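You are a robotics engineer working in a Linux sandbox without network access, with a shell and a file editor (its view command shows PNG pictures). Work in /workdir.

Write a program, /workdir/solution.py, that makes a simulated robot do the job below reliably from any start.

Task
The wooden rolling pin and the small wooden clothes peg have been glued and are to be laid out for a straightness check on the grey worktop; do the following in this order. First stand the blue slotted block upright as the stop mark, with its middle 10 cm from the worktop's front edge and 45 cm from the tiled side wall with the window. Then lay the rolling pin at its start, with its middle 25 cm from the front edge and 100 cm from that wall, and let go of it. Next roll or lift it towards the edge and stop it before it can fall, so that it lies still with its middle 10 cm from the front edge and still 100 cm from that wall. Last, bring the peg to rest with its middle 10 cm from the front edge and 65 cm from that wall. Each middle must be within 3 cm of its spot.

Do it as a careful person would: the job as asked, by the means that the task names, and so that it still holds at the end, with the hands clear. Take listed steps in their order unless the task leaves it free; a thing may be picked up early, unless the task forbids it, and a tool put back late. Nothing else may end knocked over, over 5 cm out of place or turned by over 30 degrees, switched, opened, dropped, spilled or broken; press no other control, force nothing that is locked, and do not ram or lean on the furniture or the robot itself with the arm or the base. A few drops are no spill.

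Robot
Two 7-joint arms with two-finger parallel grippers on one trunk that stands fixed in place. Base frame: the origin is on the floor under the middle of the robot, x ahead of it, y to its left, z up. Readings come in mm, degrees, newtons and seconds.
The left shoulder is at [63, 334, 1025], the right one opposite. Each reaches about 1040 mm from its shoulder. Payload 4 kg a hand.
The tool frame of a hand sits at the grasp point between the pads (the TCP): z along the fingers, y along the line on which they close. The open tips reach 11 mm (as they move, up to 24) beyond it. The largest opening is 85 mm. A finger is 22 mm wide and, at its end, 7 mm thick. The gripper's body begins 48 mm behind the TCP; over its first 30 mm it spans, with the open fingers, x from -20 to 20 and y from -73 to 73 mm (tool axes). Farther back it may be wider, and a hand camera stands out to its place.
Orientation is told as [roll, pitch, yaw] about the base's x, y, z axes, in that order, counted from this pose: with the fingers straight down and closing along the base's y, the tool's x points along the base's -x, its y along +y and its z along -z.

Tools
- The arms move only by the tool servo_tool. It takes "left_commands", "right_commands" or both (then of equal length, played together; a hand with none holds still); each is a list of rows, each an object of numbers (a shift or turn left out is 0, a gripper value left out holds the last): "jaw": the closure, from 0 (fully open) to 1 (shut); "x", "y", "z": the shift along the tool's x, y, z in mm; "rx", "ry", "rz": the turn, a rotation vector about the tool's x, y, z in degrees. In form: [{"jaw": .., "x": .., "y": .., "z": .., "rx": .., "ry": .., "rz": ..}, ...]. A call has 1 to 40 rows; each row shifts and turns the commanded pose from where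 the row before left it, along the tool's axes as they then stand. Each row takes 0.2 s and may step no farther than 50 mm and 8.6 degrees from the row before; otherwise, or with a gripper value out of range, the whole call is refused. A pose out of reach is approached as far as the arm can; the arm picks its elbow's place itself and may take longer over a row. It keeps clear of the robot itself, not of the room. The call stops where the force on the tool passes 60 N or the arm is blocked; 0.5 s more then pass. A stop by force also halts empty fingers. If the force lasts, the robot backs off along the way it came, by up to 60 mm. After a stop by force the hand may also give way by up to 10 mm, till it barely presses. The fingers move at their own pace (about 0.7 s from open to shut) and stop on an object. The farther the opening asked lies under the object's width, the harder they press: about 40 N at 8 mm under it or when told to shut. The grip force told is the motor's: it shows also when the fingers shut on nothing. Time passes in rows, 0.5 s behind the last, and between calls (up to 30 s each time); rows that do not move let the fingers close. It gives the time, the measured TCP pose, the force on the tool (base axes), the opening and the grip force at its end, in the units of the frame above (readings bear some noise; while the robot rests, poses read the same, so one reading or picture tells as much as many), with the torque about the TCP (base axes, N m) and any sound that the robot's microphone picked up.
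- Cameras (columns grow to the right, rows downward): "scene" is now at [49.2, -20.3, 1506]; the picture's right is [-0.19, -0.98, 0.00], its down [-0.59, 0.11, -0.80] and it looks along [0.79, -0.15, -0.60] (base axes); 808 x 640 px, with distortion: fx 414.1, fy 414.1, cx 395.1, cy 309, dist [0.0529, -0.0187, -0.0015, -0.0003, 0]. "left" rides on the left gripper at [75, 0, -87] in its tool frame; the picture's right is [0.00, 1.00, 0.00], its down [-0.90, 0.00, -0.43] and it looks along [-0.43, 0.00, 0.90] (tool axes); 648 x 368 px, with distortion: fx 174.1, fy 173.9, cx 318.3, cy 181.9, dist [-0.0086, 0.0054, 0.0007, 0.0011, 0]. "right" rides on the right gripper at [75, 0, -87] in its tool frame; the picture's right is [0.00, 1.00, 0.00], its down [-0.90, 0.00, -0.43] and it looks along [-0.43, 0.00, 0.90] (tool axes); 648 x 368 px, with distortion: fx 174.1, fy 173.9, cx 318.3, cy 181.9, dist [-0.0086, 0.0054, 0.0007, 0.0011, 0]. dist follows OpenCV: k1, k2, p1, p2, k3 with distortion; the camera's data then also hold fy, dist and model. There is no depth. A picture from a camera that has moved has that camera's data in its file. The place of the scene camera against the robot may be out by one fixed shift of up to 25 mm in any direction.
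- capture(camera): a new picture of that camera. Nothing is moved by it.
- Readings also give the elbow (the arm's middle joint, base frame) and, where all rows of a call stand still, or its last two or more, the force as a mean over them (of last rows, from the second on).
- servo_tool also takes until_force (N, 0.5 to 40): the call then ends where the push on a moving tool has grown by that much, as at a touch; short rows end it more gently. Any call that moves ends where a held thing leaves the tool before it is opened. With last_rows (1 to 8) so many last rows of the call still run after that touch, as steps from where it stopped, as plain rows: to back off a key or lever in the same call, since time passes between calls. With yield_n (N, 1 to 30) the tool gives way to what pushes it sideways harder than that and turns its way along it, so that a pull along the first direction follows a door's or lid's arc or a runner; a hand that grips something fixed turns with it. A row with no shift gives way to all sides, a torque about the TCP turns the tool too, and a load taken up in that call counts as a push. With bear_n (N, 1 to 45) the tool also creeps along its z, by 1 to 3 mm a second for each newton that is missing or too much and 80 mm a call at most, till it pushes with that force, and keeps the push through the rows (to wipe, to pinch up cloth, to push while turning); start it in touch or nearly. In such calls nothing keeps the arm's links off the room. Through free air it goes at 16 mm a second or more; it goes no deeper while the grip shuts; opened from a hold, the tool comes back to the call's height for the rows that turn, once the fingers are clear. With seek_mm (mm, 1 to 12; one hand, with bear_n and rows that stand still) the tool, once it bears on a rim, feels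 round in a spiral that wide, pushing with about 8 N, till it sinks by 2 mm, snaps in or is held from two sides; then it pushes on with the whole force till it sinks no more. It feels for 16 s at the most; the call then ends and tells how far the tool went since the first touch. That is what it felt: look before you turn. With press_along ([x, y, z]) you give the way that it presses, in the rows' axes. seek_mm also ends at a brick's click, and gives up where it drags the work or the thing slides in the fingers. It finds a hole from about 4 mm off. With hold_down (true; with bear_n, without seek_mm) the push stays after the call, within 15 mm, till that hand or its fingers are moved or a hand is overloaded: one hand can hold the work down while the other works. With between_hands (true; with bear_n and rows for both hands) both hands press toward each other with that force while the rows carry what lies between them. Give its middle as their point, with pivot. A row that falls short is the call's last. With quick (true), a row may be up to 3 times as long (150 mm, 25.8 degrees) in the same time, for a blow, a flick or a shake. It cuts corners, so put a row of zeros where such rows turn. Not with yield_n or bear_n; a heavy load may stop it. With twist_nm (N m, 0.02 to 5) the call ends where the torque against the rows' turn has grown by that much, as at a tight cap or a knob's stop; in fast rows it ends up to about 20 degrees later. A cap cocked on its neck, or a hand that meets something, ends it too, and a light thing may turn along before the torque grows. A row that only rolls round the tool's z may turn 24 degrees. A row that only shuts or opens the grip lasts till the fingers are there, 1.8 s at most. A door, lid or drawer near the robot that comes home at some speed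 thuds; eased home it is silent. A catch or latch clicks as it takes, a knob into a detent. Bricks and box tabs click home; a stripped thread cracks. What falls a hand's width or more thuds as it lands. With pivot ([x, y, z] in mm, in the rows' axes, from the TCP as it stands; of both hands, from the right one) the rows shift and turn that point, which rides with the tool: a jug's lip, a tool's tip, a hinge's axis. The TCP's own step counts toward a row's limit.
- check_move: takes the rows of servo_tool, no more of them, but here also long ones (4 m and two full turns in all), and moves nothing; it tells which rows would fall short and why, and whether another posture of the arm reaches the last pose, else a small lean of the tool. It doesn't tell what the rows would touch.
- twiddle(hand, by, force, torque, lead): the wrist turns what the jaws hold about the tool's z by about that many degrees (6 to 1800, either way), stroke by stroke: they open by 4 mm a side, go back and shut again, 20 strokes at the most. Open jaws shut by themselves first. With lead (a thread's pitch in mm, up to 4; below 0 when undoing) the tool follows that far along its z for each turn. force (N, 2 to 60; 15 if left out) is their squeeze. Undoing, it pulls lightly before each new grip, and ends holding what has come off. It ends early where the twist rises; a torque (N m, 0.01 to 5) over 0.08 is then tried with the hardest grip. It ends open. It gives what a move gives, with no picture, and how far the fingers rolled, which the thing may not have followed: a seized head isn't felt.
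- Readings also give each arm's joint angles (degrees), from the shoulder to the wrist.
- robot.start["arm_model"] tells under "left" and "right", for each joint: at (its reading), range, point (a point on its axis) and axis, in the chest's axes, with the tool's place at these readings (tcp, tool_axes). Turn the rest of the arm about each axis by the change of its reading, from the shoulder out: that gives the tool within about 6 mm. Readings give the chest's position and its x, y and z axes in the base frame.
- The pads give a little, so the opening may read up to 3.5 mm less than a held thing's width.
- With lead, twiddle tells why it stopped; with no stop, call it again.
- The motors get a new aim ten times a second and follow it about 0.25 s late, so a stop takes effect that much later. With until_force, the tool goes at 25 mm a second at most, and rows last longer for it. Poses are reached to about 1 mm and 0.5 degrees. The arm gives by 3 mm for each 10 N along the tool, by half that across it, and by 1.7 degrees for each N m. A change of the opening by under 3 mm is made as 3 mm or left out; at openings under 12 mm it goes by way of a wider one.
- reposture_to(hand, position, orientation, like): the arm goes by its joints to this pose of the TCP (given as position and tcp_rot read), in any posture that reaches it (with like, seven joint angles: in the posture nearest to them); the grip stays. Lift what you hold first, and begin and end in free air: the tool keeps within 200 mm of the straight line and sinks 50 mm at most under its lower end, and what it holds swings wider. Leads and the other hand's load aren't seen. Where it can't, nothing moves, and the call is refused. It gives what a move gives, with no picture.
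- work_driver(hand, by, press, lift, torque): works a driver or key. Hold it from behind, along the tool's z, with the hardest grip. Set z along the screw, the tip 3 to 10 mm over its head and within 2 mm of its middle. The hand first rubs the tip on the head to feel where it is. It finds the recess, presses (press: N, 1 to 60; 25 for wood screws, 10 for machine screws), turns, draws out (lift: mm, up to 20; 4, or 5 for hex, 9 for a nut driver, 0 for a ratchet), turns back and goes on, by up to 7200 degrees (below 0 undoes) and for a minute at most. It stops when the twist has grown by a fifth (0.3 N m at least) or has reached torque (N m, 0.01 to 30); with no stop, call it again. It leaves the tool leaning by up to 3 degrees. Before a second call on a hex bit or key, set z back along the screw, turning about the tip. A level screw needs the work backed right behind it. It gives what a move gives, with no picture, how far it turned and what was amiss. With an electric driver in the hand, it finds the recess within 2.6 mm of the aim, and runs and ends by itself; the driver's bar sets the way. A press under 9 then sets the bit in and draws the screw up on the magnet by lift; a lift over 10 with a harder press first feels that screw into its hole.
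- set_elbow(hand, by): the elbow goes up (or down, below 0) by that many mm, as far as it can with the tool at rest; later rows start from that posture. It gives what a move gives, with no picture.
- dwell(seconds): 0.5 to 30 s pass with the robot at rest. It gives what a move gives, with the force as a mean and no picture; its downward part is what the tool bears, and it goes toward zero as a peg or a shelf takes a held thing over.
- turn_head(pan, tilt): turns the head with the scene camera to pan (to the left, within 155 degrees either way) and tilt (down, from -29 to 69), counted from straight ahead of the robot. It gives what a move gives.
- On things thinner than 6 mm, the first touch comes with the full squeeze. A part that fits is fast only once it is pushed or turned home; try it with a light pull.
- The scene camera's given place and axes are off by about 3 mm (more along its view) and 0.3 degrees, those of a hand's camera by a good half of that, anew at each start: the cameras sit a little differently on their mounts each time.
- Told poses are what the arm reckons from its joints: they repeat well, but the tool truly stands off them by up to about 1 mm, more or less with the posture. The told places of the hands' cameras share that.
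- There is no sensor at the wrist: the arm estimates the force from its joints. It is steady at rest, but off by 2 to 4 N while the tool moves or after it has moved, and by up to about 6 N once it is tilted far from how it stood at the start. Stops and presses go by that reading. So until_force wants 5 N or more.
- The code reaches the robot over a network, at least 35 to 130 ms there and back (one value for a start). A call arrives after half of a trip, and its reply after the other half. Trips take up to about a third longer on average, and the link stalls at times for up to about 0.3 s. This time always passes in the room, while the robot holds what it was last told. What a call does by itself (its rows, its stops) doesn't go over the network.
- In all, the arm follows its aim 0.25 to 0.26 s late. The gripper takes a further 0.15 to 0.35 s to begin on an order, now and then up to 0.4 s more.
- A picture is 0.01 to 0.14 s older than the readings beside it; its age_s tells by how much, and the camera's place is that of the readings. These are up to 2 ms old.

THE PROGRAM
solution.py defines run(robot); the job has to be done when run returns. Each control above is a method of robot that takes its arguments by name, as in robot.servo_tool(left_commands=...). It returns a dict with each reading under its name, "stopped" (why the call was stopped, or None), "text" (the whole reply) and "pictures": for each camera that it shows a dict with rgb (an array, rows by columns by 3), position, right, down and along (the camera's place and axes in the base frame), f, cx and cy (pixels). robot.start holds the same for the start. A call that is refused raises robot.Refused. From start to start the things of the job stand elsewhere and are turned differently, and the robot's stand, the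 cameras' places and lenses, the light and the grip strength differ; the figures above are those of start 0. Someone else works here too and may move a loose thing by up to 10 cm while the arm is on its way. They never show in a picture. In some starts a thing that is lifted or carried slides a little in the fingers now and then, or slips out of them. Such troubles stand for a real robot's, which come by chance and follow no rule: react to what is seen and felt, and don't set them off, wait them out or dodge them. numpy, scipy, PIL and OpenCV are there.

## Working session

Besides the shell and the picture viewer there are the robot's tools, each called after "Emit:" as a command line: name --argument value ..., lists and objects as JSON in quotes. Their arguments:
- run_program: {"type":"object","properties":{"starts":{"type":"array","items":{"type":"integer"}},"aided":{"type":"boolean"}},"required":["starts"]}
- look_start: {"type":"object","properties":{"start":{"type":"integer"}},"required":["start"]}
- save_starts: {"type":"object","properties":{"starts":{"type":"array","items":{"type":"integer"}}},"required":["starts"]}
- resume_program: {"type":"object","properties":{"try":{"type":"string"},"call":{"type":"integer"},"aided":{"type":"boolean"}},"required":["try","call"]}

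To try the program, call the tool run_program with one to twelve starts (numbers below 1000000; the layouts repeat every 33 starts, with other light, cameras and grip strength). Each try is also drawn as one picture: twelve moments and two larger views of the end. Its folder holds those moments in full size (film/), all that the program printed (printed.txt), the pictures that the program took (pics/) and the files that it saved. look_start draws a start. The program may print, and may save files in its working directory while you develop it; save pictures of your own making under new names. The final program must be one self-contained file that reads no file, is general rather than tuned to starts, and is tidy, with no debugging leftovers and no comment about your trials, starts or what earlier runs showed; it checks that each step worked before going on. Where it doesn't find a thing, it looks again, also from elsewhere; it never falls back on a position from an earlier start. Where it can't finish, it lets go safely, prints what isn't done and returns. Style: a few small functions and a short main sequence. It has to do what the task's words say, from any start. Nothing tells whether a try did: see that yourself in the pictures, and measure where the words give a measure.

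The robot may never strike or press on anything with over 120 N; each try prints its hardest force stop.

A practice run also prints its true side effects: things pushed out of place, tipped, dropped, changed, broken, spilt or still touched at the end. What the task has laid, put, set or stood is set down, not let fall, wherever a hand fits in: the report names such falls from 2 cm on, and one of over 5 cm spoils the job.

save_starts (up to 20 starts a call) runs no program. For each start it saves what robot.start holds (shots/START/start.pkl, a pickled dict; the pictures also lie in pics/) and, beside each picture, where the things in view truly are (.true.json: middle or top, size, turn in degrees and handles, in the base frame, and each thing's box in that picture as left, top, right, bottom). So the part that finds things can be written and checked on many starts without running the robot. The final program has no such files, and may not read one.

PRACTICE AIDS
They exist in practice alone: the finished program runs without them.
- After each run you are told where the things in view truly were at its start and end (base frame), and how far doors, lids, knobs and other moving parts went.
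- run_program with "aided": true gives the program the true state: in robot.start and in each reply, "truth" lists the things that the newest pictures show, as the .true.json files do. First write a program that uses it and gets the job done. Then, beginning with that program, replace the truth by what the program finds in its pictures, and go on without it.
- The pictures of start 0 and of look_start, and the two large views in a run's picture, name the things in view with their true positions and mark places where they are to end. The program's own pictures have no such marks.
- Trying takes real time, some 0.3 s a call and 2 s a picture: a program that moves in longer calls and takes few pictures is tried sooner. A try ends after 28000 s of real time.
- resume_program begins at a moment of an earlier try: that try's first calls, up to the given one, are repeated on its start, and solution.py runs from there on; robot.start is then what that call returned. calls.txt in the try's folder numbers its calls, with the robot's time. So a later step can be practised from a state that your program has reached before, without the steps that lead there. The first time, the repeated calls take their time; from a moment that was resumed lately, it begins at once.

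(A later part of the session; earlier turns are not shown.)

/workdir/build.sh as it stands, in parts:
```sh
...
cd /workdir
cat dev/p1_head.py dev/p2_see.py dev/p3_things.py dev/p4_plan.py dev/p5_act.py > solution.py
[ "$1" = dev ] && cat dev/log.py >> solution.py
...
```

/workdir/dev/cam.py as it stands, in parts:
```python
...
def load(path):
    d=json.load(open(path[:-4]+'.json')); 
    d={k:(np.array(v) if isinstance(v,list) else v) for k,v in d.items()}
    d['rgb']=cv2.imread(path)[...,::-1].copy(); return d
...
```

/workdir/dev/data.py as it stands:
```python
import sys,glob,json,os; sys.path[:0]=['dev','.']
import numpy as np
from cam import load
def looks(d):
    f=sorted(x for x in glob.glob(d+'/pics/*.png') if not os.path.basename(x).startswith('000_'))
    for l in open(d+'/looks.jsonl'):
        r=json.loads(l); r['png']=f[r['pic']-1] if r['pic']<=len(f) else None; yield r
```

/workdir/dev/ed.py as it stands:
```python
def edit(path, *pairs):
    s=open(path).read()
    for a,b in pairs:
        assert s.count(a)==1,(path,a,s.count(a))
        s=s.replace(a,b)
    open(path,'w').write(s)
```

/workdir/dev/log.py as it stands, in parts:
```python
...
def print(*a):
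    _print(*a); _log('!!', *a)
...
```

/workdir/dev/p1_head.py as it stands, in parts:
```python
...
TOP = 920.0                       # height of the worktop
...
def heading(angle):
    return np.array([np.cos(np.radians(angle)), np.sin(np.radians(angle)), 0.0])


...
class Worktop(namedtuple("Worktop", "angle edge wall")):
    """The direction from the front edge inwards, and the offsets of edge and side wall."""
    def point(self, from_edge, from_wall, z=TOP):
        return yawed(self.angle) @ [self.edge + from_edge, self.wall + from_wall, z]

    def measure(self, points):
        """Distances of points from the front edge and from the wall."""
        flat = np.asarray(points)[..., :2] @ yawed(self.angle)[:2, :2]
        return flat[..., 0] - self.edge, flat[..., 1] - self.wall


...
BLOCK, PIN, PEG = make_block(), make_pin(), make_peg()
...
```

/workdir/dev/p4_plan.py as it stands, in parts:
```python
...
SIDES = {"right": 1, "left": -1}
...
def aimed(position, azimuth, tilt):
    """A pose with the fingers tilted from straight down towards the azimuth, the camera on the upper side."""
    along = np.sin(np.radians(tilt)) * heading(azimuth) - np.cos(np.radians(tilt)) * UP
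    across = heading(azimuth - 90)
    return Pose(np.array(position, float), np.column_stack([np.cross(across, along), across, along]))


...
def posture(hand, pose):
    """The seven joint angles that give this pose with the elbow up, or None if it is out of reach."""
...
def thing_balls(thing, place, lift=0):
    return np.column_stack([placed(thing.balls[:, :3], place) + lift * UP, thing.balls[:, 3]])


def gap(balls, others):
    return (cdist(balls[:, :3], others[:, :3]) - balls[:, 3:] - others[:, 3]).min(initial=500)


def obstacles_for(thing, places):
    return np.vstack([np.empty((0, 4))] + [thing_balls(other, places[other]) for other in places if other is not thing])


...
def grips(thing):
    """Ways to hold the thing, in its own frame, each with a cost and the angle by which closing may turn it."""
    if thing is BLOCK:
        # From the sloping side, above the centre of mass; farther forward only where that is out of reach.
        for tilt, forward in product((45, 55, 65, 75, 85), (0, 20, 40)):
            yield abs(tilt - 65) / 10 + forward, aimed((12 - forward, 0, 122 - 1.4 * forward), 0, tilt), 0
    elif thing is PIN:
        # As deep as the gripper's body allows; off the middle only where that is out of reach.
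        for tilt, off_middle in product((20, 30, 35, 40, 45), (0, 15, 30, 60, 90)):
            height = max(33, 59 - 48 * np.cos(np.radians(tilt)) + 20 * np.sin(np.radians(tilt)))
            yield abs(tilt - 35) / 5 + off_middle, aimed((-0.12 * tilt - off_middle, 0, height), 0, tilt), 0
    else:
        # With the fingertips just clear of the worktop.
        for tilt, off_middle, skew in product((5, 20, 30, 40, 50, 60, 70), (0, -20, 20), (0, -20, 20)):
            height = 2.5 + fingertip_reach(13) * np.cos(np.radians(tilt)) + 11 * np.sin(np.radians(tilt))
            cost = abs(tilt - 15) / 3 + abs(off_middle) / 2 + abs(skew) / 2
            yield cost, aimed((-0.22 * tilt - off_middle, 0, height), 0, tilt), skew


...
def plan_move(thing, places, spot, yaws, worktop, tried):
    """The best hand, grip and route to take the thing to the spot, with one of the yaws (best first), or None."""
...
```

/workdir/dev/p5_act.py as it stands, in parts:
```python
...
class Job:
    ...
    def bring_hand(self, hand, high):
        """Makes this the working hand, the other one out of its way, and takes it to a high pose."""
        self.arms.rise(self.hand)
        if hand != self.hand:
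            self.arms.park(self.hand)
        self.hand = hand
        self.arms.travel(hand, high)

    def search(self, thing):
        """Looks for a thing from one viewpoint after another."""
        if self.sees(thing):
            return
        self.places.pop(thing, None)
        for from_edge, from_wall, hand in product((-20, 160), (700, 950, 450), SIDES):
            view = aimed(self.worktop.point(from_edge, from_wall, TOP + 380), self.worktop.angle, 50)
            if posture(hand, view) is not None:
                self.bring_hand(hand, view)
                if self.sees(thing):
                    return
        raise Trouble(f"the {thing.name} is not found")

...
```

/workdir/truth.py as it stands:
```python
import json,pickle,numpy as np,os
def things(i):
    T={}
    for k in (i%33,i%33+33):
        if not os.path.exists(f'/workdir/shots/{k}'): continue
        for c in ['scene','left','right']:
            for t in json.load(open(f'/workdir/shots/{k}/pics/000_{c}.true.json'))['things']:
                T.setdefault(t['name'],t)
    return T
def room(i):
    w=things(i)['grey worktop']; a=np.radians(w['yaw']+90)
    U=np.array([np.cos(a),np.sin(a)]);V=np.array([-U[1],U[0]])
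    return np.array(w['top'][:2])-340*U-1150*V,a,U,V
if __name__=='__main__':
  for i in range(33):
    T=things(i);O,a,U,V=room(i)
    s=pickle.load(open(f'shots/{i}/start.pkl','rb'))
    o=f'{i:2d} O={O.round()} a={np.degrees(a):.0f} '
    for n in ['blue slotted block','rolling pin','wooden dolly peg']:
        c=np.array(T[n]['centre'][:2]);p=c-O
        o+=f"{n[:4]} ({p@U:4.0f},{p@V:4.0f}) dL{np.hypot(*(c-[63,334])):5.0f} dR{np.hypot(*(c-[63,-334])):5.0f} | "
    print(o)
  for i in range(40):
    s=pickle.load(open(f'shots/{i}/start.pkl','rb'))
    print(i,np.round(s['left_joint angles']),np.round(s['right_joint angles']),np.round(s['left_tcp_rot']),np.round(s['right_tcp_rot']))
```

Emit:
run_program --starts '[21,22,23,24,25,26,27,28,29,30,31,32]' --aided true

```text
start 21: the program ran to its end; ended at 262 s after 128 calls; force stops 0; side effects: none; picture: runs/010_start21/film.png
truly, at the start (base frame, mm): blue slotted block middle [774.0, -604.0, 1013.0], turned -90.0 degrees; grey worktop top [840.0, 150.0, 920.0], turned -90.0 degrees; rolling pin middle [823.0, -291.0, 948.0], turned 0.0 degrees; wooden dolly peg middle [846.0, -421.0, 927.0], turned -90.0 degrees
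truly, at the end (base frame, mm): blue slotted block middle [596.0, -548.0, 1013.0], turned -90.0 degrees; grey worktop top [840.0, 150.0, 920.0], turned -90.0 degrees; rolling pin middle [597.0, 6.0, 948.0], turned -90.0 degrees; wooden dolly peg middle [595.0, -348.0, 927.0], turned -90.0 degrees
truly, parts that move: dishwasher water valve turns from 0 (shut) to 180 (open) degrees: 180 at the start, 180 to 180 on the way, 180 at the end; top baking drawer slides from 0 (shut) to 400 (open) mm: 0 at the start, 0 to 0 on the way, 0 at the end; second baking drawer slides from 0 (shut) to 400 (open) mm: 0 at the start, 0 to 0 on the way, 0 at the end; kitchen scale tare button slides from 0 (shut) to 2 (open) mm: -0 at the start, -0 to -0 on the way, -0 at the end
Trying again: the peg is out of sight.
Done.

start 22: the program ran to its end; ended at 234 s after 116 calls; force stops 0; side effects: none; picture: runs/010_start22/film.png
truly, at the start (base frame, mm): blue slotted block middle [710.0, -429.0, 1013.0], turned -90.0 degrees; grey worktop top [840.0, 150.0, 920.0], turned -90.0 degrees; rolling pin middle [821.0, -107.0, 948.0], turned 0.0 degrees; wooden dolly peg middle [978.0, -271.0, 927.0], turned -90.0 degrees; dishwasher water valve middle [297.0, -928.0, 1029.0], turned to 180.0 degrees (shut 0.0, open 180.0)
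truly, at the end (base frame, mm): blue slotted block middle [595.0, -551.0, 1013.0], turned -90.0 degrees; grey worktop top [840.0, 150.0, 920.0], turned -90.0 degrees; rolling pin middle [599.0, 3.0, 948.0], turned -90.0 degrees; wooden dolly peg middle [595.0, -350.0, 927.0], turned -90.0 degrees
truly, parts that move: dishwasher water valve turns from 0 (shut) to 180 (open) degrees: 180 at the start, 180 to 180 on the way, 180 at the end; top baking drawer slides from 0 (shut) to 400 (open) mm: 0 at the start, 0 to 0 on the way, 0 at the end; second baking drawer slides from 0 (shut) to 400 (open) mm: 0 at the start, 0 to 0 on the way, 0 at the end; kitchen scale tare button slides from 0 (shut) to 2 (open) mm: -0 at the start, -0 to -0 on the way, -0 at the end
Done.

start 23: the program ran to its end; ended at 276 s after 137 calls; force stops 0; side effects: none; picture: runs/010_start23/film.png
truly, at the start (base frame, mm): blue slotted block middle [863.0, 5.0, 1013.0], turned -45.0 degrees; grey worktop top [559.0, 559.0, 920.0], turned -45.0 degrees; rolling pin middle [816.0, 489.0, 948.0], turned 45.0 degrees; wooden dolly peg middle [914.0, 147.0, 927.0], turned -45.0 degrees
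truly, at the end (base frame, mm): blue slotted block middle [874.0, -109.0, 1013.0], turned -44.0 degrees; grey worktop top [559.0, 559.0, 920.0], turned -45.0 degrees; rolling pin middle [481.0, 283.0, 948.0], turned -45.0 degrees; wooden dolly peg middle [736.0, 37.0, 927.0], turned -45.0 degrees
truly, parts that move: dishwasher water valve turns from 0 (shut) to 180 (open) degrees: 180 at the start, 180 to 180 on the way, 180 at the end; top baking drawer slides from 0 (shut) to 400 (open) mm: 0 at the start, 0 to 0 on the way, 0 at the end; second baking drawer slides from 0 (shut) to 400 (open) mm: 0 at the start, 0 to 0 on the way, 0 at the end; kitchen scale tare button slides from 0 (shut) to 2 (open) mm: -0 at the start, -0 to -0 on the way, -0 at the end
Done.

start 24: the program ran to its end; ended at 249 s after 116 calls; force stops 0; side effects: none; picture: runs/010_start24/film.png
truly, at the start (base frame, mm): blue slotted block middle [710.0, -371.0, 1013.0], turned -90.0 degrees; grey worktop top [840.0, 150.0, 920.0], turned -90.0 degrees; rolling pin middle [954.0, -161.0, 948.0], turned 0.0 degrees; wooden dolly peg middle [746.0, -309.0, 927.0], turned -90.0 degrees; orange half middle [815.0, 175.0, 949.0], turned -90.0 degrees
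truly, at the end (base frame, mm): blue slotted block middle [592.0, -551.0, 1013.0], turned -89.0 degrees; grey worktop top [840.0, 150.0, 920.0], turned -90.0 degrees; rolling pin middle [593.0, 6.0, 948.0], turned -89.0 degrees; wooden dolly peg middle [594.0, -351.0, 927.0], turned -90.0 degrees
truly, parts that move: dishwasher water valve turns from 0 (shut) to 180 (open) degrees: 180 at the start, 180 to 180 on the way, 180 at the end; top baking drawer slides from 0 (shut) to 400 (open) mm: 0 at the start, 0 to 0 on the way, 0 at the end; second baking drawer slides from 0 (shut) to 400 (open) mm: 0 at the start, 0 to 0 on the way, 0 at the end; kitchen scale tare button slides from 0 (shut) to 2 (open) mm: -0 at the start, -0 to -0 on the way, -0 at the end
Done.

start 25: the program ran to its end; ended at 292 s after 156 calls; force stops 0; side effects: none; picture: runs/010_start25/film.png
truly, at the start (base frame, mm): blue slotted block middle [1012.0, -419.0, 1013.0], turned -90.0 degrees; grey worktop top [840.0, 200.0, 920.0], turned -90.0 degrees; rolling pin middle [888.0, 35.0, 948.0], turned 0.0 degrees; wooden dolly peg middle [862.0, -292.0, 927.0], turned -90.0 degrees
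truly, at the end (base frame, mm): blue slotted block middle [592.0, -498.0, 1013.0], turned -90.0 degrees; grey worktop top [840.0, 200.0, 920.0], turned -90.0 degrees; rolling pin middle [595.0, 56.0, 948.0], turned -90.0 degrees; wooden dolly peg middle [595.0, -297.0, 927.0], turned -90.0 degrees
truly, parts that move: top baking drawer slides from 0 (shut) to 400 (open) mm: 0 at the start, 0 to 0 on the way, 0 at the end; second baking drawer slides from 0 (shut) to 400 (open) mm: 0 at the start, 0 to 0 on the way, 0 at the end; kitchen scale tare button slides from 0 (shut) to 2 (open) mm: -0 at the start, -0 to -0 on the way, -0 at the end
Trying again: the peg has slipped or is held up.
Done.

start 26: the program ran to its end; ended at 241 s after 116 calls; force stops 0; side effects: none; picture: runs/010_start26/film.png
truly, at the start (base frame, mm): blue slotted block middle [556.0, -720.0, 1013.0], turned -90.0 degrees; grey worktop top [740.0, 50.0, 920.0], turned -90.0 degrees; rolling pin middle [725.0, -168.0, 948.0], turned 0.0 degrees; wooden dolly peg middle [805.0, -583.0, 927.0], turned -90.0 degrees; orange half middle [715.0, 75.0, 949.0], turned -90.0 degrees; dishwasher water valve middle [197.0, -1028.0, 1029.0], turned to 180.0 degrees (shut 0.0, open 180.0); orange half middle [715.0, 155.0, 949.0], turned -90.0 degrees; beech serving board middle [755.0, 115.0, 926.0], turned -90.0 degrees; orange half middle [793.0, 75.0, 949.0], turned -90.0 degrees; top baking drawer middle [633.0, 74.0, 793.0], slid to 0.0 (shut 0.0, open 400.0)
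truly, at the end (base frame, mm): blue slotted block middle [494.0, -649.0, 1013.0], turned -91.0 degrees; grey worktop top [740.0, 50.0, 920.0], turned -90.0 degrees; rolling pin middle [493.0, -93.0, 948.0], turned -90.0 degrees; wooden dolly peg middle [493.0, -450.0, 927.0], turned -90.0 degrees
truly, parts that move: dishwasher water valve turns from 0 (shut) to 180 (open) degrees: 180 at the start, 180 to 180 on the way, 180 at the end; top baking drawer slides from 0 (shut) to 400 (open) mm: 0 at the start, 0 to 0 on the way, 0 at the end; second baking drawer slides from 0 (shut) to 400 (open) mm: 0 at the start, 0 to 0 on the way, 0 at the end; kitchen scale tare button slides from 0 (shut) to 2 (open) mm: -0 at the start, -0 to -0 on the way, -0 at the end
Done.

start 27: the program ran to its end; ended at 231 s after 116 calls; force stops 0; side effects: none; picture: runs/010_start27/film.png
truly, at the start (base frame, mm): blue slotted block middle [697.0, -702.0, 1013.0], turned -90.0 degrees; grey worktop top [840.0, 100.0, 920.0], turned -90.0 degrees; rolling pin middle [936.0, -120.0, 948.0], turned 0.0 degrees; wooden dolly peg middle [854.0, -416.0, 927.0], turned -90.0 degrees; dishwasher water valve middle [297.0, -978.0, 1029.0], turned to 180.0 degrees (shut 0.0, open 180.0)
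truly, at the end (base frame, mm): blue slotted block middle [593.0, -598.0, 1013.0], turned -89.0 degrees; grey worktop top [840.0, 100.0, 920.0], turned -90.0 degrees; rolling pin middle [595.0, -47.0, 948.0], turned -90.0 degrees; wooden dolly peg middle [594.0, -397.0, 927.0], turned -90.0 degrees
truly, parts that move: dishwasher water valve turns from 0 (shut) to 180 (open) degrees: 180 at the start, 180 to 180 on the way, 180 at the end; top baking drawer slides from 0 (shut) to 400 (open) mm: 0 at the start, 0 to 0 on the way, 0 at the end; second baking drawer slides from 0 (shut) to 400 (open) mm: 0 at the start, 0 to 0 on the way, 0 at the end; kitchen scale tare button slides from 0 (shut) to 2 (open) mm: -0 at the start, -0 to -0 on the way, -0 at the end
Done.

start 28: the program ran to its end; ended at 281 s after 130 calls; force stops 0; side effects: none; picture: runs/010_start28/film.png
truly, at the start (base frame, mm): blue slotted block middle [814.0, -846.0, 1013.0], turned -90.0 degrees; grey worktop top [740.0, 50.0, 920.0], turned -90.0 degrees; rolling pin middle [755.0, -220.0, 948.0], turned 0.0 degrees; wooden dolly peg middle [682.0, -369.0, 927.0], turned -90.0 degrees; orange half middle [715.0, 75.0, 949.0], turned -90.0 degrees; orange half middle [715.0, 155.0, 949.0], turned -90.0 degrees; beech serving board middle [755.0, 115.0, 926.0], turned -90.0 degrees; orange half middle [793.0, 75.0, 949.0], turned -90.0 degrees; top baking drawer middle [633.0, 74.0, 793.0], slid to 0.0 (shut 0.0, open 400.0); orange half middle [793.0, 155.0, 949.0], turned -90.0 degrees
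truly, at the end (base frame, mm): blue slotted block middle [484.0, -651.0, 1013.0], turned -89.0 degrees; grey worktop top [740.0, 50.0, 920.0], turned -90.0 degrees; rolling pin middle [500.0, -97.0, 948.0], turned -91.0 degrees; wooden dolly peg middle [496.0, -452.0, 927.0], turned -90.0 degrees
truly, parts that move: top baking drawer slides from 0 (shut) to 400 (open) mm: 0 at the start, 0 to 0 on the way, 0 at the end; second baking drawer slides from 0 (shut) to 400 (open) mm: 0 at the start, 0 to 0 on the way, 0 at the end; kitchen scale tare button slides from 0 (shut) to 2 (open) mm: -0 at the start, -0 to -0 on the way, -0 at the end
Trying again: the peg is out of sight.
Done.

start 29: the program ran to its end; ended at 245 s after 116 calls; force stops 0; side effects: none; picture: runs/010_start29/film.png
truly, at the start (base frame, mm): blue slotted block middle [823.0, -699.0, 1013.0], turned -90.0 degrees; grey worktop top [740.0, 50.0, 920.0], turned -90.0 degrees; rolling pin middle [709.0, -257.0, 948.0], turned 0.0 degrees; wooden dolly peg middle [596.0, -344.0, 927.0], turned -90.0 degrees; orange half middle [715.0, 75.0, 949.0], turned -90.0 degrees; orange half middle [715.0, 155.0, 949.0], turned -90.0 degrees; top baking drawer middle [633.0, 74.0, 793.0], slid to 0.0 (shut 0.0, open 400.0)
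truly, at the end (base frame, mm): blue slotted block middle [493.0, -650.0, 1013.0], turned -90.0 degrees; grey worktop top [740.0, 50.0, 920.0], turned -90.0 degrees; rolling pin middle [497.0, -99.0, 948.0], turned -90.0 degrees; wooden dolly peg middle [494.0, -450.0, 927.0], turned -90.0 degrees
truly, parts that move: top baking drawer slides from 0 (shut) to 400 (open) mm: 0 at the start, 0 to 0 on the way, 0 at the end; dishwasher water valve turns from 0 (shut) to 180 (open) degrees: 180 at the start, 180 to 180 on the way, 180 at the end; second baking drawer slides from 0 (shut) to 400 (open) mm: 0 at the start, 0 to 0 on the way, 0 at the end; kitchen scale tare button slides from 0 (shut) to 2 (open) mm: -0 at the start, -0 to -0 on the way, -0 at the end
Done.

start 30: the program ran to its end; ended at 232 s after 116 calls; force stops 0; side effects: none; picture: runs/010_start30/film.png
truly, at the start (base frame, mm): blue slotted block middle [759.0, -731.0, 1013.0], turned -90.0 degrees; grey worktop top [840.0, 150.0, 920.0], turned -90.0 degrees; rolling pin middle [830.0, -132.0, 948.0], turned 0.0 degrees; wooden dolly peg middle [584.0, -274.0, 927.0], turned -90.0 degrees; dishwasher water valve middle [297.0, -928.0, 1029.0], turned to 180.0 degrees (shut 0.0, open 180.0)
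truly, at the end (base frame, mm): blue slotted block middle [595.0, -554.0, 1013.0], turned -90.0 degrees; grey worktop top [840.0, 150.0, 920.0], turned -90.0 degrees; rolling pin middle [595.0, 0.0, 948.0], turned -90.0 degrees; wooden dolly peg middle [596.0, -354.0, 927.0], turned -90.0 degrees
truly, parts that move: dishwasher water valve turns from 0 (shut) to 180 (open) degrees: 180 at the start, 180 to 180 on the way, 180 at the end; top baking drawer slides from 0 (shut) to 400 (open) mm: 0 at the start, 0 to 0 on the way, 0 at the end; second baking drawer slides from 0 (shut) to 400 (open) mm: 0 at the start, 0 to 0 on the way, 0 at the end; kitchen scale tare button slides from 0 (shut) to 2 (open) mm: -0 at the start, -0 to -0 on the way, -0 at the end
Done.

start 31: the program ran to its end; ended at 233 s after 116 calls; force stops 0; side effects: none; picture: runs/010_start31/film.png
truly, at the start (base frame, mm): blue slotted block middle [709.0, -475.0, 1013.0], turned -90.0 degrees; grey worktop top [840.0, 150.0, 920.0], turned -90.0 degrees; rolling pin middle [960.0, -171.0, 948.0], turned 0.0 degrees; wooden dolly peg middle [816.0, -384.0, 927.0], turned -90.0 degrees
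truly, at the end (base frame, mm): blue slotted block middle [595.0, -543.0, 1013.0], turned -89.0 degrees; grey worktop top [840.0, 150.0, 920.0], turned -90.0 degrees; rolling pin middle [591.0, 7.0, 948.0], turned -90.0 degrees; wooden dolly peg middle [594.0, -343.0, 927.0], turned -90.0 degrees
truly, parts that move: top baking drawer slides from 0 (shut) to 400 (open) mm: 0 at the start, 0 to 0 on the way, 0 at the end; second baking drawer slides from 0 (shut) to 400 (open) mm: 0 at the start, 0 to 0 on the way, 0 at the end; kitchen scale tare button slides from 0 (shut) to 2 (open) mm: -0 at the start, -0 to -0 on the way, -0 at the end
Done.

start 32: the program ran to its end; ended at 231 s after 116 calls; force stops 0; side effects: none; picture: runs/010_start32/film.png
truly, at the start (base frame, mm): blue slotted block middle [935.0, -324.0, 1013.0], turned -90.0 degrees; grey worktop top [840.0, 200.0, 920.0], turned -90.0 degrees; rolling pin middle [842.0, 48.0, 948.0], turned 0.0 degrees; wooden dolly peg middle [888.0, -237.0, 927.0], turned -90.0 degrees; orange half middle [815.0, 225.0, 949.0], turned -90.0 degrees
truly, at the end (base frame, mm): blue slotted block middle [591.0, -496.0, 1013.0], turned -89.0 degrees; grey worktop top [840.0, 200.0, 920.0], turned -90.0 degrees; rolling pin middle [594.0, 60.0, 948.0], turned -90.0 degrees; wooden dolly peg middle [595.0, -295.0, 927.0], turned -90.0 degrees
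truly, parts that move: top baking drawer slides from 0 (shut) to 400 (open) mm: 0 at the start, 0 to 0 on the way, 0 at the end; second baking drawer slides from 0 (shut) to 400 (open) mm: 0 at the start, 0 to 0 on the way, 0 at the end; kitchen scale tare button slides from 0 (shut) to 2 (open) mm: -0 at the start, -0 to -0 on the way, -0 at the end
Done.
```

```bash
cd /workdir && python3 dev/t9.py 'runs/010_*' | cut -c1-200; for d in runs/010_*; do echo -n "${d:9} "; grep -o 'armgap [-0-9]*' $d/log.txt | sort -k2 -n | head -1 | tr '\n' ' '; grep -o 'elz [0-9]*' $d/log.txt | sort -k2 -n | head -1 | tr '\n' ' '; grep MOVE $d/log.txt | awk '{printf "%s ", substr($3,1,3)}'; echo; done; grep -A100 'MOVE peg' runs/010_start32/log.txt | tail -42 | grep -v 'peg  ' | cut -c1-130
```

```text
010_start21  | block n14 ov 0.93/0.97 e 3.7/7.5  | g pin n29 ov 0.95/0.97 e 4.5/10.4  | peg n26 ov 0.77/0.86 e 3.4/9.5 
      moved peg call 86 [ 848. -420.  181.] -> [766.0, -442.0, 927.0] -90.0 tilt 0 NOT SEEN
010_start22  | block n17 ov 0.89/0.97 e 4.8/7.2  | g pin n26 ov 0.94/0.97 e 4.3/7.8  | peg n27 ov 0.77/0.87 e 5.1/10.2 
010_start23  | block n15 ov 0.88/0.97 e 2.7/4.8  | g pin n32 ov 0.93/0.97 e 3.2/7.5  | peg n23 ov 0.75/0.85 e 4.9/8.3 
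010_start24  | block n19 ov 0.86/0.97 e 2.4/6.7  | g pin n27 ov 0.94/0.96 e 4.4/7.8  | peg n20 ov 0.82/0.87 e 1.4/5.4 
010_start25  | block n24 ov 0.84/0.97 e 2.3/5.6  | g pin n30 ov 0.82/0.98 e 2.4/12.7  | peg n32 ov 0.80/0.88 e 2.8/5.7 
      moved peg call 95 [ 685. -294.   -0.] -> [744.0, -295.0, 927.0] -89.0 tilt 0 seen
010_start26  | block n16 ov 0.93/0.98 e 2.7/14.1  | g pin n27 ov 0.93/0.96 e 2.8/4.7  | peg n20 ov 0.66/0.78 e 4.2/8.5 
010_start27  | block n16 ov 0.96/0.97 e 1.8/5.3  | g pin n27 ov 0.94/0.97 e 2.2/4.9  | peg n22 ov 0.79/0.86 e 1.8/6.3 
010_start28  | block n23 ov 0.84/0.96 e 3.3/13.5  | g pin n28 ov 0.92/0.97 e 4.5/13.1  | peg n22 ov 0.76/0.86 e 3.4/11.6 
      moved peg call 86 [ 686. -370.  180.] -> [626.0, -325.0, 927.0] -89.0 tilt 0 NOT SEEN
010_start29  | block n20 ov 0.84/0.97 e 3.8/9.8  | g pin n26 ov 0.92/0.96 e 1.9/3.5  | peg n18 ov 0.76/0.84 e 3.0/6.1 
010_start30  | block n20 ov 0.81/0.97 e 2.7/11.0  | g pin n30 ov 0.88/0.95 e 3.2/6.1  | peg n16 ov 0.77/0.85 e 3.0/6.2 
010_start31  | block n17 ov 0.87/0.97 e 2.5/5.7  | g pin n28 ov 0.93/0.96 e 3.7/7.5  | peg n19 ov 0.67/0.76 e 3.3/7.3 
010_start32  | block n17 ov 0.91/0.97 e 3.6/6.7  | g pin n22 ov 0.94/0.97 e 4.6/9.1 [(32, 16, 0.82, 1.0)] | peg n25 ov 0.65/0.84 e 3.3/9.7 
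start21 armgap 105 elz 1259 blo rol rol peg peg 
start22 armgap 191 elz 1222 blo rol rol peg 
start23 armgap 100 elz 1084 blo rol rol rol peg 
start24 armgap 195 elz 1216 blo rol rol peg 
start25 armgap 156 elz 1208 blo rol rol peg peg peg 
start26 armgap 89 elz 1287 blo rol rol peg 
start27 armgap 135 elz 1224 blo rol rol peg 
start28 armgap 179 elz 1127 blo rol rol peg peg 
start29 armgap 202 elz 1288 blo rol rol peg 
start30 armgap 198 elz 1262 blo rol rol peg 
start31 armgap 136 elz 1195 blo rol rol peg 
start32 armgap 188 elz 1241 blo rol rol peg 
100 t=202.3 reposture_to r 0 [475.6 -245.2 1299.6] [0 50 -180] F [0.1 -2.5 -1.2] w 36.0 g 0.1 q [27 -15 2 93 24 58 -30]   
101 capture right
      block true [591 -496 1013] yaw -89.0 tilt 0
      rolli true [594 60 948] yaw -90.0 tilt 0 seen [595 64 -89] ov 0.97 iv 0.39 err [0.8 4.5]
102 t=205.3 reposture_to r 0 [474.5 5.5 1299.8] [0 50 -180] F [1.8 -3.3 -1.0] w 36.0 g 0.0 q [60 10 -2 69 44 77 -63]   
103 capture right
      block true [591 -496 1013] yaw -89.0 tilt 0 seen [594 -498 4] ov 0.97 iv 1.00 err [3.4 -1.9]
      rolli true [594 60 948] yaw -90.0 tilt 0 seen [595 64 -89] ov 0.97 iv 0.33 err [0.8 4.5]
104 capture right
      block true [591 -496 1013] yaw -89.0 tilt 0 seen [595 -499 4] ov 0.97 iv 1.00 err [4.1 -2.6]
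      rolli true [594 60 948] yaw -90.0 tilt 0
105 t=208.7 reposture_to r 0 [474.3 -246.0 1300.1] [0 50 -180] F [1.0 -1.6 -0.8] w 36.0 g 0.1 q [28 -15 2 93 24 58 -30] armgap 446
106 capture right
      block true [591 -496 1013] yaw -89.0 tilt 0 seen [594 -497 1] ov 0.98 iv 0.51 err [3.2 -1.2]
      rolli true [594 60 948] yaw -90.0 tilt 0
107 t=211.8 reposture_to r 0 [474.2 5.2 1300.5] [0 50 -180] F [2.4 -3.5 -0.8] w 36.0 g 0.1 q [60 10 -2 69 44 77 -63] armgap 445 el
108 capture right
      block true [591 -496 1013] yaw -89.0 tilt 0 seen [595 -499 2] ov 0.97 iv 1.00 err [4.0 -2.6]
      rolli true [594 60 948] yaw -90.0 tilt 0
109 t=216.3 reposture_to r 0 [449.8 -334.6 1300.6] [-0 45 180] F [-0.4 -3.4 -1.1] w 36.0 g 0.1 q [0 -18 1 90 -0 62 1] armgap 446 e
110 t=220.3 reposture_to l 0 [474.3 4.1 1300.4] [-0 50 -180] F [4.5 -0.3 -0.2] w 79.9 g 0.1 q [60 9 -1 70 44 77 -63] armgap 500 el
111 capture left
      block true [591 -496 1013] yaw -89.0 tilt 0 seen [593 -499 3] ov 0.97 iv 1.00 err [2.5 -2.7]
      rolli true [594 60 948] yaw -90.0 tilt 0 seen [598 58 90] ov 0.99 iv 0.70 err [3.9 -1.9]
112 capture left
      block true [591 -496 1013] yaw -89.0 tilt 0 seen [593 -499 3] ov 0.97 iv 1.00 err [2.5 -2.7]
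      rolli true [594 60 948] yaw -90.0 tilt 0 seen [597 58 90] ov 0.98 iv 0.70 err [3.2 -1.9]
113 t=225.4 reposture_to l 0 [450.2 335.4 1380.2] [-0 45 180] F [3.2 -1.1 1.0] w 79.9 g 0.1 q [0 -13 1 72 -0 76 1] armgap 500 elz 
114 t=227.7 reposture_to r 0 [475.3 -245.1 1300.3] [0 50 -180] F [-0.1 -5.0 -2.0] w 36.0 g 0.1 q [27 -15 2 93 24 58 -30] armgap 44
115 capture right
      block true [591 -496 1013] yaw -89.0 tilt 0 seen [594 -498 2] ov 0.98 iv 0.50 err [3.2 -1.9]
      rolli true [594 60 948] yaw -90.0 tilt 0 seen [597 58 90] ov 0.96 iv 0.39 err [3.2 -1.9]
116 t=230.7 reposture_to r 0 [450.2 -335.0 1300.2] [0 45 180] F [1.8 -2.6 -2.0] w 36.0 g 0.0 q [0 -18 1 91 0 62 1] armgap 445 elz 
!! Done.
```

```bash
cd /workdir && cat > dev/t11.py <<'EOF'
import sys,glob,time; sys.path[:0]=['dev','.']
from truth import room,things
from multiprocessing import Pool
exec(''.join(open(f'dev/{p}.py').read() for p in ('p1_head','p2_see','p3_things','p4_plan')))
NAMES={BLOCK:'blue slotted block',PIN:'rolling pin',PEG:'wooden dolly peg'}
def choose(thing,places,spot,yaws,W):
    place=places[thing]
    for share in (1,.8,.6,.4,.25):
        aim=place[:2]+share*(spot[:2]-place[:2])
        plan=plan_move(thing,places,aim,yaws if share==1 else [place[2],place[2]+180],W,[])
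        if plan: return plan,share
    return None,0
def one(i):
    rng=np.random.default_rng(i); res=[]
    O,a,U,V=room(i); a=np.degrees(a); W=Worktop(a,O@U,O@V); T=things(i)
    P0={t:np.array([*T[n]['centre'][:2],a]) for t,n in NAMES.items()}
    G=lambda u,v,y: np.append(W.point(u,v)[:2],a+y)
    cases={'block':(BLOCK,dict(P0),(100,450),[a,a-30,a+30]),
           'pin':(PIN,{**P0,BLOCK:G(100,450,0)},(250,1000),[a,a+180]),
           'peg':(PEG,{**P0,BLOCK:G(100,450,0),PIN:G(100,1000,-90)},(100,650),[a,a+180,a-45,a+45,a+135,a-135])}
    for name in sys.argv[1].split(','):
        thing,P,uv,yaws=cases[name]
        if name=='peg' and i in (0,1,11,19): P[PEG]=G(300,650,0) if i!=1 else G(220,650,0)
        for k in range(int(sys.argv[2])):
            places=dict(P); d=heading(rng.uniform(0,360))*rng.uniform(50,100); places[thing]=P[thing]+d
            b=thing_balls(thing,places[thing]); u,v=W.measure(b)
            if gap(b,obstacles_for(thing,places))<8 or u.max()>660 or u.min()<0 or v.max()>1095: continue
            u0,v0=W.measure(places[thing]); ok=False
            for n in range(4):
                plan,share=choose(thing,places,W.point(*uv),yaws,W)
                if plan is None: break
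                places[thing]=plan.end
                if share==1: ok=True; break
            res.append((name,i,round(u0),round(v0),ok,n))
    return res
if __name__=='__main__':
    R=sum(Pool(2).map(one,range(33)),[])
    for name in sys.argv[1].split(','):
        r=[x for x in R if x[0]==name]
        print(name,len(r),'fail',[x[1:4] for x in r if not x[4]],'staged',sum(x[5]>0 for x in r))
EOF
export OMP_NUM_THREADS=1 OPENBLAS_NUM_THREADS=1; time python3 dev/t11.py block,pin,peg 8
```

```text
block 248 fail [(4, 352, 463), (4, 353, 488), (4, 319, 454), (4, 333, 459), (4, 364, 478), (8, 422, 155), (8, 402, 140), (13, 393, 445), (13, 322, 377), (13, 369, 454), (16, 582, 330), (28, 470, 178), (28, 483, 185)] staged 0
pin 222 fail [] staged 0
peg 248 fail [(3, 178, 508), (3, 229, 495)] staged 0
real	3m47.656s
user	6m48.959s
sys	0m0.719s
```

```bash
cd /workdir && python3 - <<'EOF'
import sys; sys.path.insert(0,'/workdir/dev')
from ed import edit
edit('dev/p4_plan.py',
 ('''        for tilt, forward in product((45, 55, 65, 75, 85), (0, 20, 40)):
            yield abs(tilt - 65) / 10 + forward, aimed((12 - forward, 0, 122 - 1.4 * forward), 0, tilt), 0
''','''        for tilt, forward, skew in product((45, 55, 65, 75, 85), (0, 20, 40), (0, -11, 11)):
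            cost = abs(tilt - 65) / 10 + forward + 4 * abs(skew)
            yield cost, aimed((12 - forward, 0, 122 - 1.4 * forward), 0, tilt), skew
'''),
 ("(0, -20, 20), (0, -20, 20))","(0, -20, 20), (0, -15, 15, -30, 30))"),
 ("abs(off_middle) / 2 + abs(skew) / 2","abs(off_middle) / 2 + skew**2 / 30"))
edit('dev/p5_act.py',
 ('''        for from_edge, from_wall, hand in product((-20, 160), (700, 950, 450), SIDES):
            view = aimed(self.worktop.point(from_edge, from_wall, TOP + 380), self.worktop.angle, 50)
            if posture(hand, view) is not None:
                self.bring_hand(hand, view)
''','''        for (from_edge, tilt), from_wall in product(((-40, 25), (60, 45), (200, 45)), (750, 980, 450)):
            view = aimed(self.worktop.point(from_edge, from_wall, TOP + 340), self.worktop.angle, tilt)
            hands = [hand for hand in (self.hand, *SIDES) if posture(hand, view) is not None]
            if hands:
                self.bring_hand(hands[0], view)
'''))
EOF
export OMP_NUM_THREADS=1 OPENBLAS_NUM_THREADS=1; time python3 dev/t11.py block,peg 8
cat > dev/t12.py <<'EOF'
import sys; sys.path[:0]=['dev','.']
from truth import room
exec(''.join(open(f'dev/{p}.py').read() for p in ('p1_head','p4_plan')))
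seen=set()
for i in range(33):
    O,a,U,V=room(i); k=tuple(O.round())
    if k in seen: continue
    seen.add(k); W=Worktop(np.degrees(a),O@U,O@V)
    print(i,k,[''.join(h[0] for h in SIDES if posture(h,aimed(W.point(u,v,TOP+340),W.angle,t)) is not None) for (u,t),v in product(((-40, 25), (60, 45), (200, 45)), (750, 980, 450))])
EOF
python3 dev/t12.py
```

```text
block 248 fail [(13, 393, 445), (13, 369, 454), (16, 582, 330)] staged 0
peg 249 fail [(9, 133, 508)] staged 0
0 (np.float64(550.0), np.float64(-1000.0)) ['r', 'rl', 'r', 'r', 'rl', 'r', 'r', '', 'r']
1 (np.float64(500.0), np.float64(-950.0)) ['r', 'rl', 'r', 'r', 'rl', 'r', 'r', 'rl', 'r']
2 (np.float64(400.0), np.float64(-1100.0)) ['r', 'rl', 'r', 'r', 'rl', 'r', 'r', 'rl', 'r']
4 (np.float64(1061.0), np.float64(-354.0)) ['l', 'l', '', 'rl', 'l', '', 'l', 'l', '']
5 (np.float64(500.0), np.float64(-1050.0)) ['r', 'rl', 'r', 'r', 'rl', 'r', 'r', 'r', 'r']
6 (np.float64(550.0), np.float64(-1050.0)) ['r', 'r', 'r', 'r', 'rl', 'r', 'r', 'r', 'r']
7 (np.float64(500.0), np.float64(-1000.0)) ['r', 'rl', 'r', 'r', 'rl', 'r', 'r', 'rl', 'r']
12 (np.float64(1025.0), np.float64(-318.0)) ['l', 'l', '', 'rl', 'l', '', 'l', 'l', '']
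13 (np.float64(1061.0), np.float64(-424.0)) ['r', 'l', '', 'rl', 'rl', '', 'l', 'l', '']
23 (np.float64(1132.0), np.float64(-495.0)) ['r', 'rl', '', 'r', 'rl', '', '', 'l', '']
real	4m15.988s
user	7m54.480s
sys	0m1.223s
```

```bash
cd /workdir && python3 - <<'EOF'
import pickle,numpy as np
P={'left':[],'right':[]}
for i in range(40):
    s=pickle.load(open(f'shots/{i}/start.pkl','rb'))
    for h in P: P[h].append(np.r_[s[h+'_position'],s[h+'_tcp_rot'],s[h+'_joint angles']])
for h in P:
    a=np.array(P[h]); u=np.unique(np.round(a[:,:6]/20)*20,axis=0); print(h,len(u)); print(u.astype(int))
EOF
sed -n '/^class Arms/,/^class Job/p' dev/p5_act.py | sed -n '45,72p'
```

```text
left 30
[[ 300  240 1220    0    0    0]
 [ 300  360 1220    0    0    0]
 [ 320  200 1220    0    0    0]
 [ 360  -80 1140    0    0    0]
 [ 360  400 1180    0    0    0]
 [ 380  -60 1140    0    0    0]
 [ 380  -60 1200    0    0    0]
 [ 380  -40 1140    0    0    0]
 [ 380  -20 1140    0    0    0]
 [ 380  -20 1220    0    0    0]
 [ 380    0 1140    0    0    0]
 [ 380    0 1220    0    0    0]
 [ 380   20 1220    0    0    0]
 [ 380   60 1180    0    0    0]
 [ 440  120 1140    0    0    0]
 [ 440  440 1140    0    0    0]
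 [ 460  -40 1200    0    0    0]
 [ 460  -20 1160    0    0    0]
 [ 460    0 1180    0    0    0]
 [ 460    0 1200    0    0    0]
 [ 460   20 1160    0    0    0]
 [ 460   20 1180    0    0    0]
 [ 460   20 1200    0    0    0]
 [ 460   40 1160    0    0    0]
 [ 460   40 1180    0    0    0]
 [ 460   40 1200    0    0    0]
 [ 460   60 1140    0    0    0]
 [ 460   60 1160    0    0    0]
 [ 460   60 1200    0    0    0]
 [ 540    0 1140    0    0    0]]
right 36
[[ 160 -660 1160    0    0    0]
 [ 180 -660 1160    0    0    0]
 [ 200 -660 1160    0    0    0]
 [ 200 -660 1180    0    0    0]
 [ 200 -640 1140    0    0    0]
 [ 200 -640 1180    0    0    0]
 [ 220 -640 1140    0    0    0]
 [ 260 -380 1140    0    0    0]
 [ 280 -260 1260    0    0    0]
 [ 300 -240 1240    0    0    0]
 [ 300 -220 1220    0    0    0]
 [ 300 -220 1240    0    0    0]
 [ 320 -440 1160    0    0    0]
 [ 320 -440 1200    0    0    0]
 [ 320 -320 1200    0    0    0]
 [ 320 -320 1240    0    0    0]
 [ 340 -320 1180    0    0    0]
 [ 360 -400 1180    0    0    0]
 [ 360 -400 1200    0    0    0]
 [ 360 -280 1200    0    0    0]
 [ 380 -520 1140    0    0    0]
 [ 380 -400 1140    0    0    0]
 [ 380 -400 1160    0    0    0]
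 [ 380 -400 1180    0    0    0]
 [ 380 -380 1160    0    0    0]
 [ 380  -20 1140    0    0    0]
 [ 380   20 1140    0    0    0]
 [ 380   20 1180    0    0    0]
 [ 380   60 1140    0    0    0]
 [ 400 -460 1140    0    0    0]
 [ 400 -360 1160    0    0    0]
 [ 420 -460 1140    0    0    0]
 [ 420 -460 1160    0    0    0]
 [ 420 -340 1140    0    0    0]
 [ 460 -440 1140    0    0    0]
 [ 480 -560 1180    0    0    0]]
            rows.append(dict(zip(("x", "y", "z", "rx", "ry", "rz"), values.tolist())))
        return self.call(self.robot.servo_tool, **{hand + "_commands": rows + [{"x": 0}]}, **guard)

    def go(self, hand, target, step=45, within=8, **guard):
        """Glides to the pose and makes sure that the hand is there."""
        for _ in range(3):
            stopped = self.glide(hand, target, step, **guard)
            miss = np.linalg.norm(self.pose(hand).position - target.position)
            if stopped or miss < within:
                break
        if miss > max(within, 4):
            raise Trouble(f"the {hand} hand is {miss:.0f} mm short: {stopped}")

    def rise(self, hand):
        """Brings a low hand up to travel height."""
        now = self.pose(hand)
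        if now.position[2] < TRAVEL_HEIGHT - 20:
            self.go(hand, overhead(hand, now) or Pose(now.position + 100 * UP, now.axes), within=30)

    def travel(self, hand, target):
        """Swings the arm to a high pose, with its elbow up."""
        joints = posture(hand, target)
        if joints is None:
            raise Trouble(f"the {hand} hand can't reach that far")
        angles = Rotation.from_matrix(target.axes @ FINGERS_DOWN).as_euler("xyz", degrees=True)
        try:
            stopped = self.call(self.robot.reposture_to, hand=hand, position=target.position.tolist(),
                                orientation=angles.tolist(), like=joints.tolist())
```

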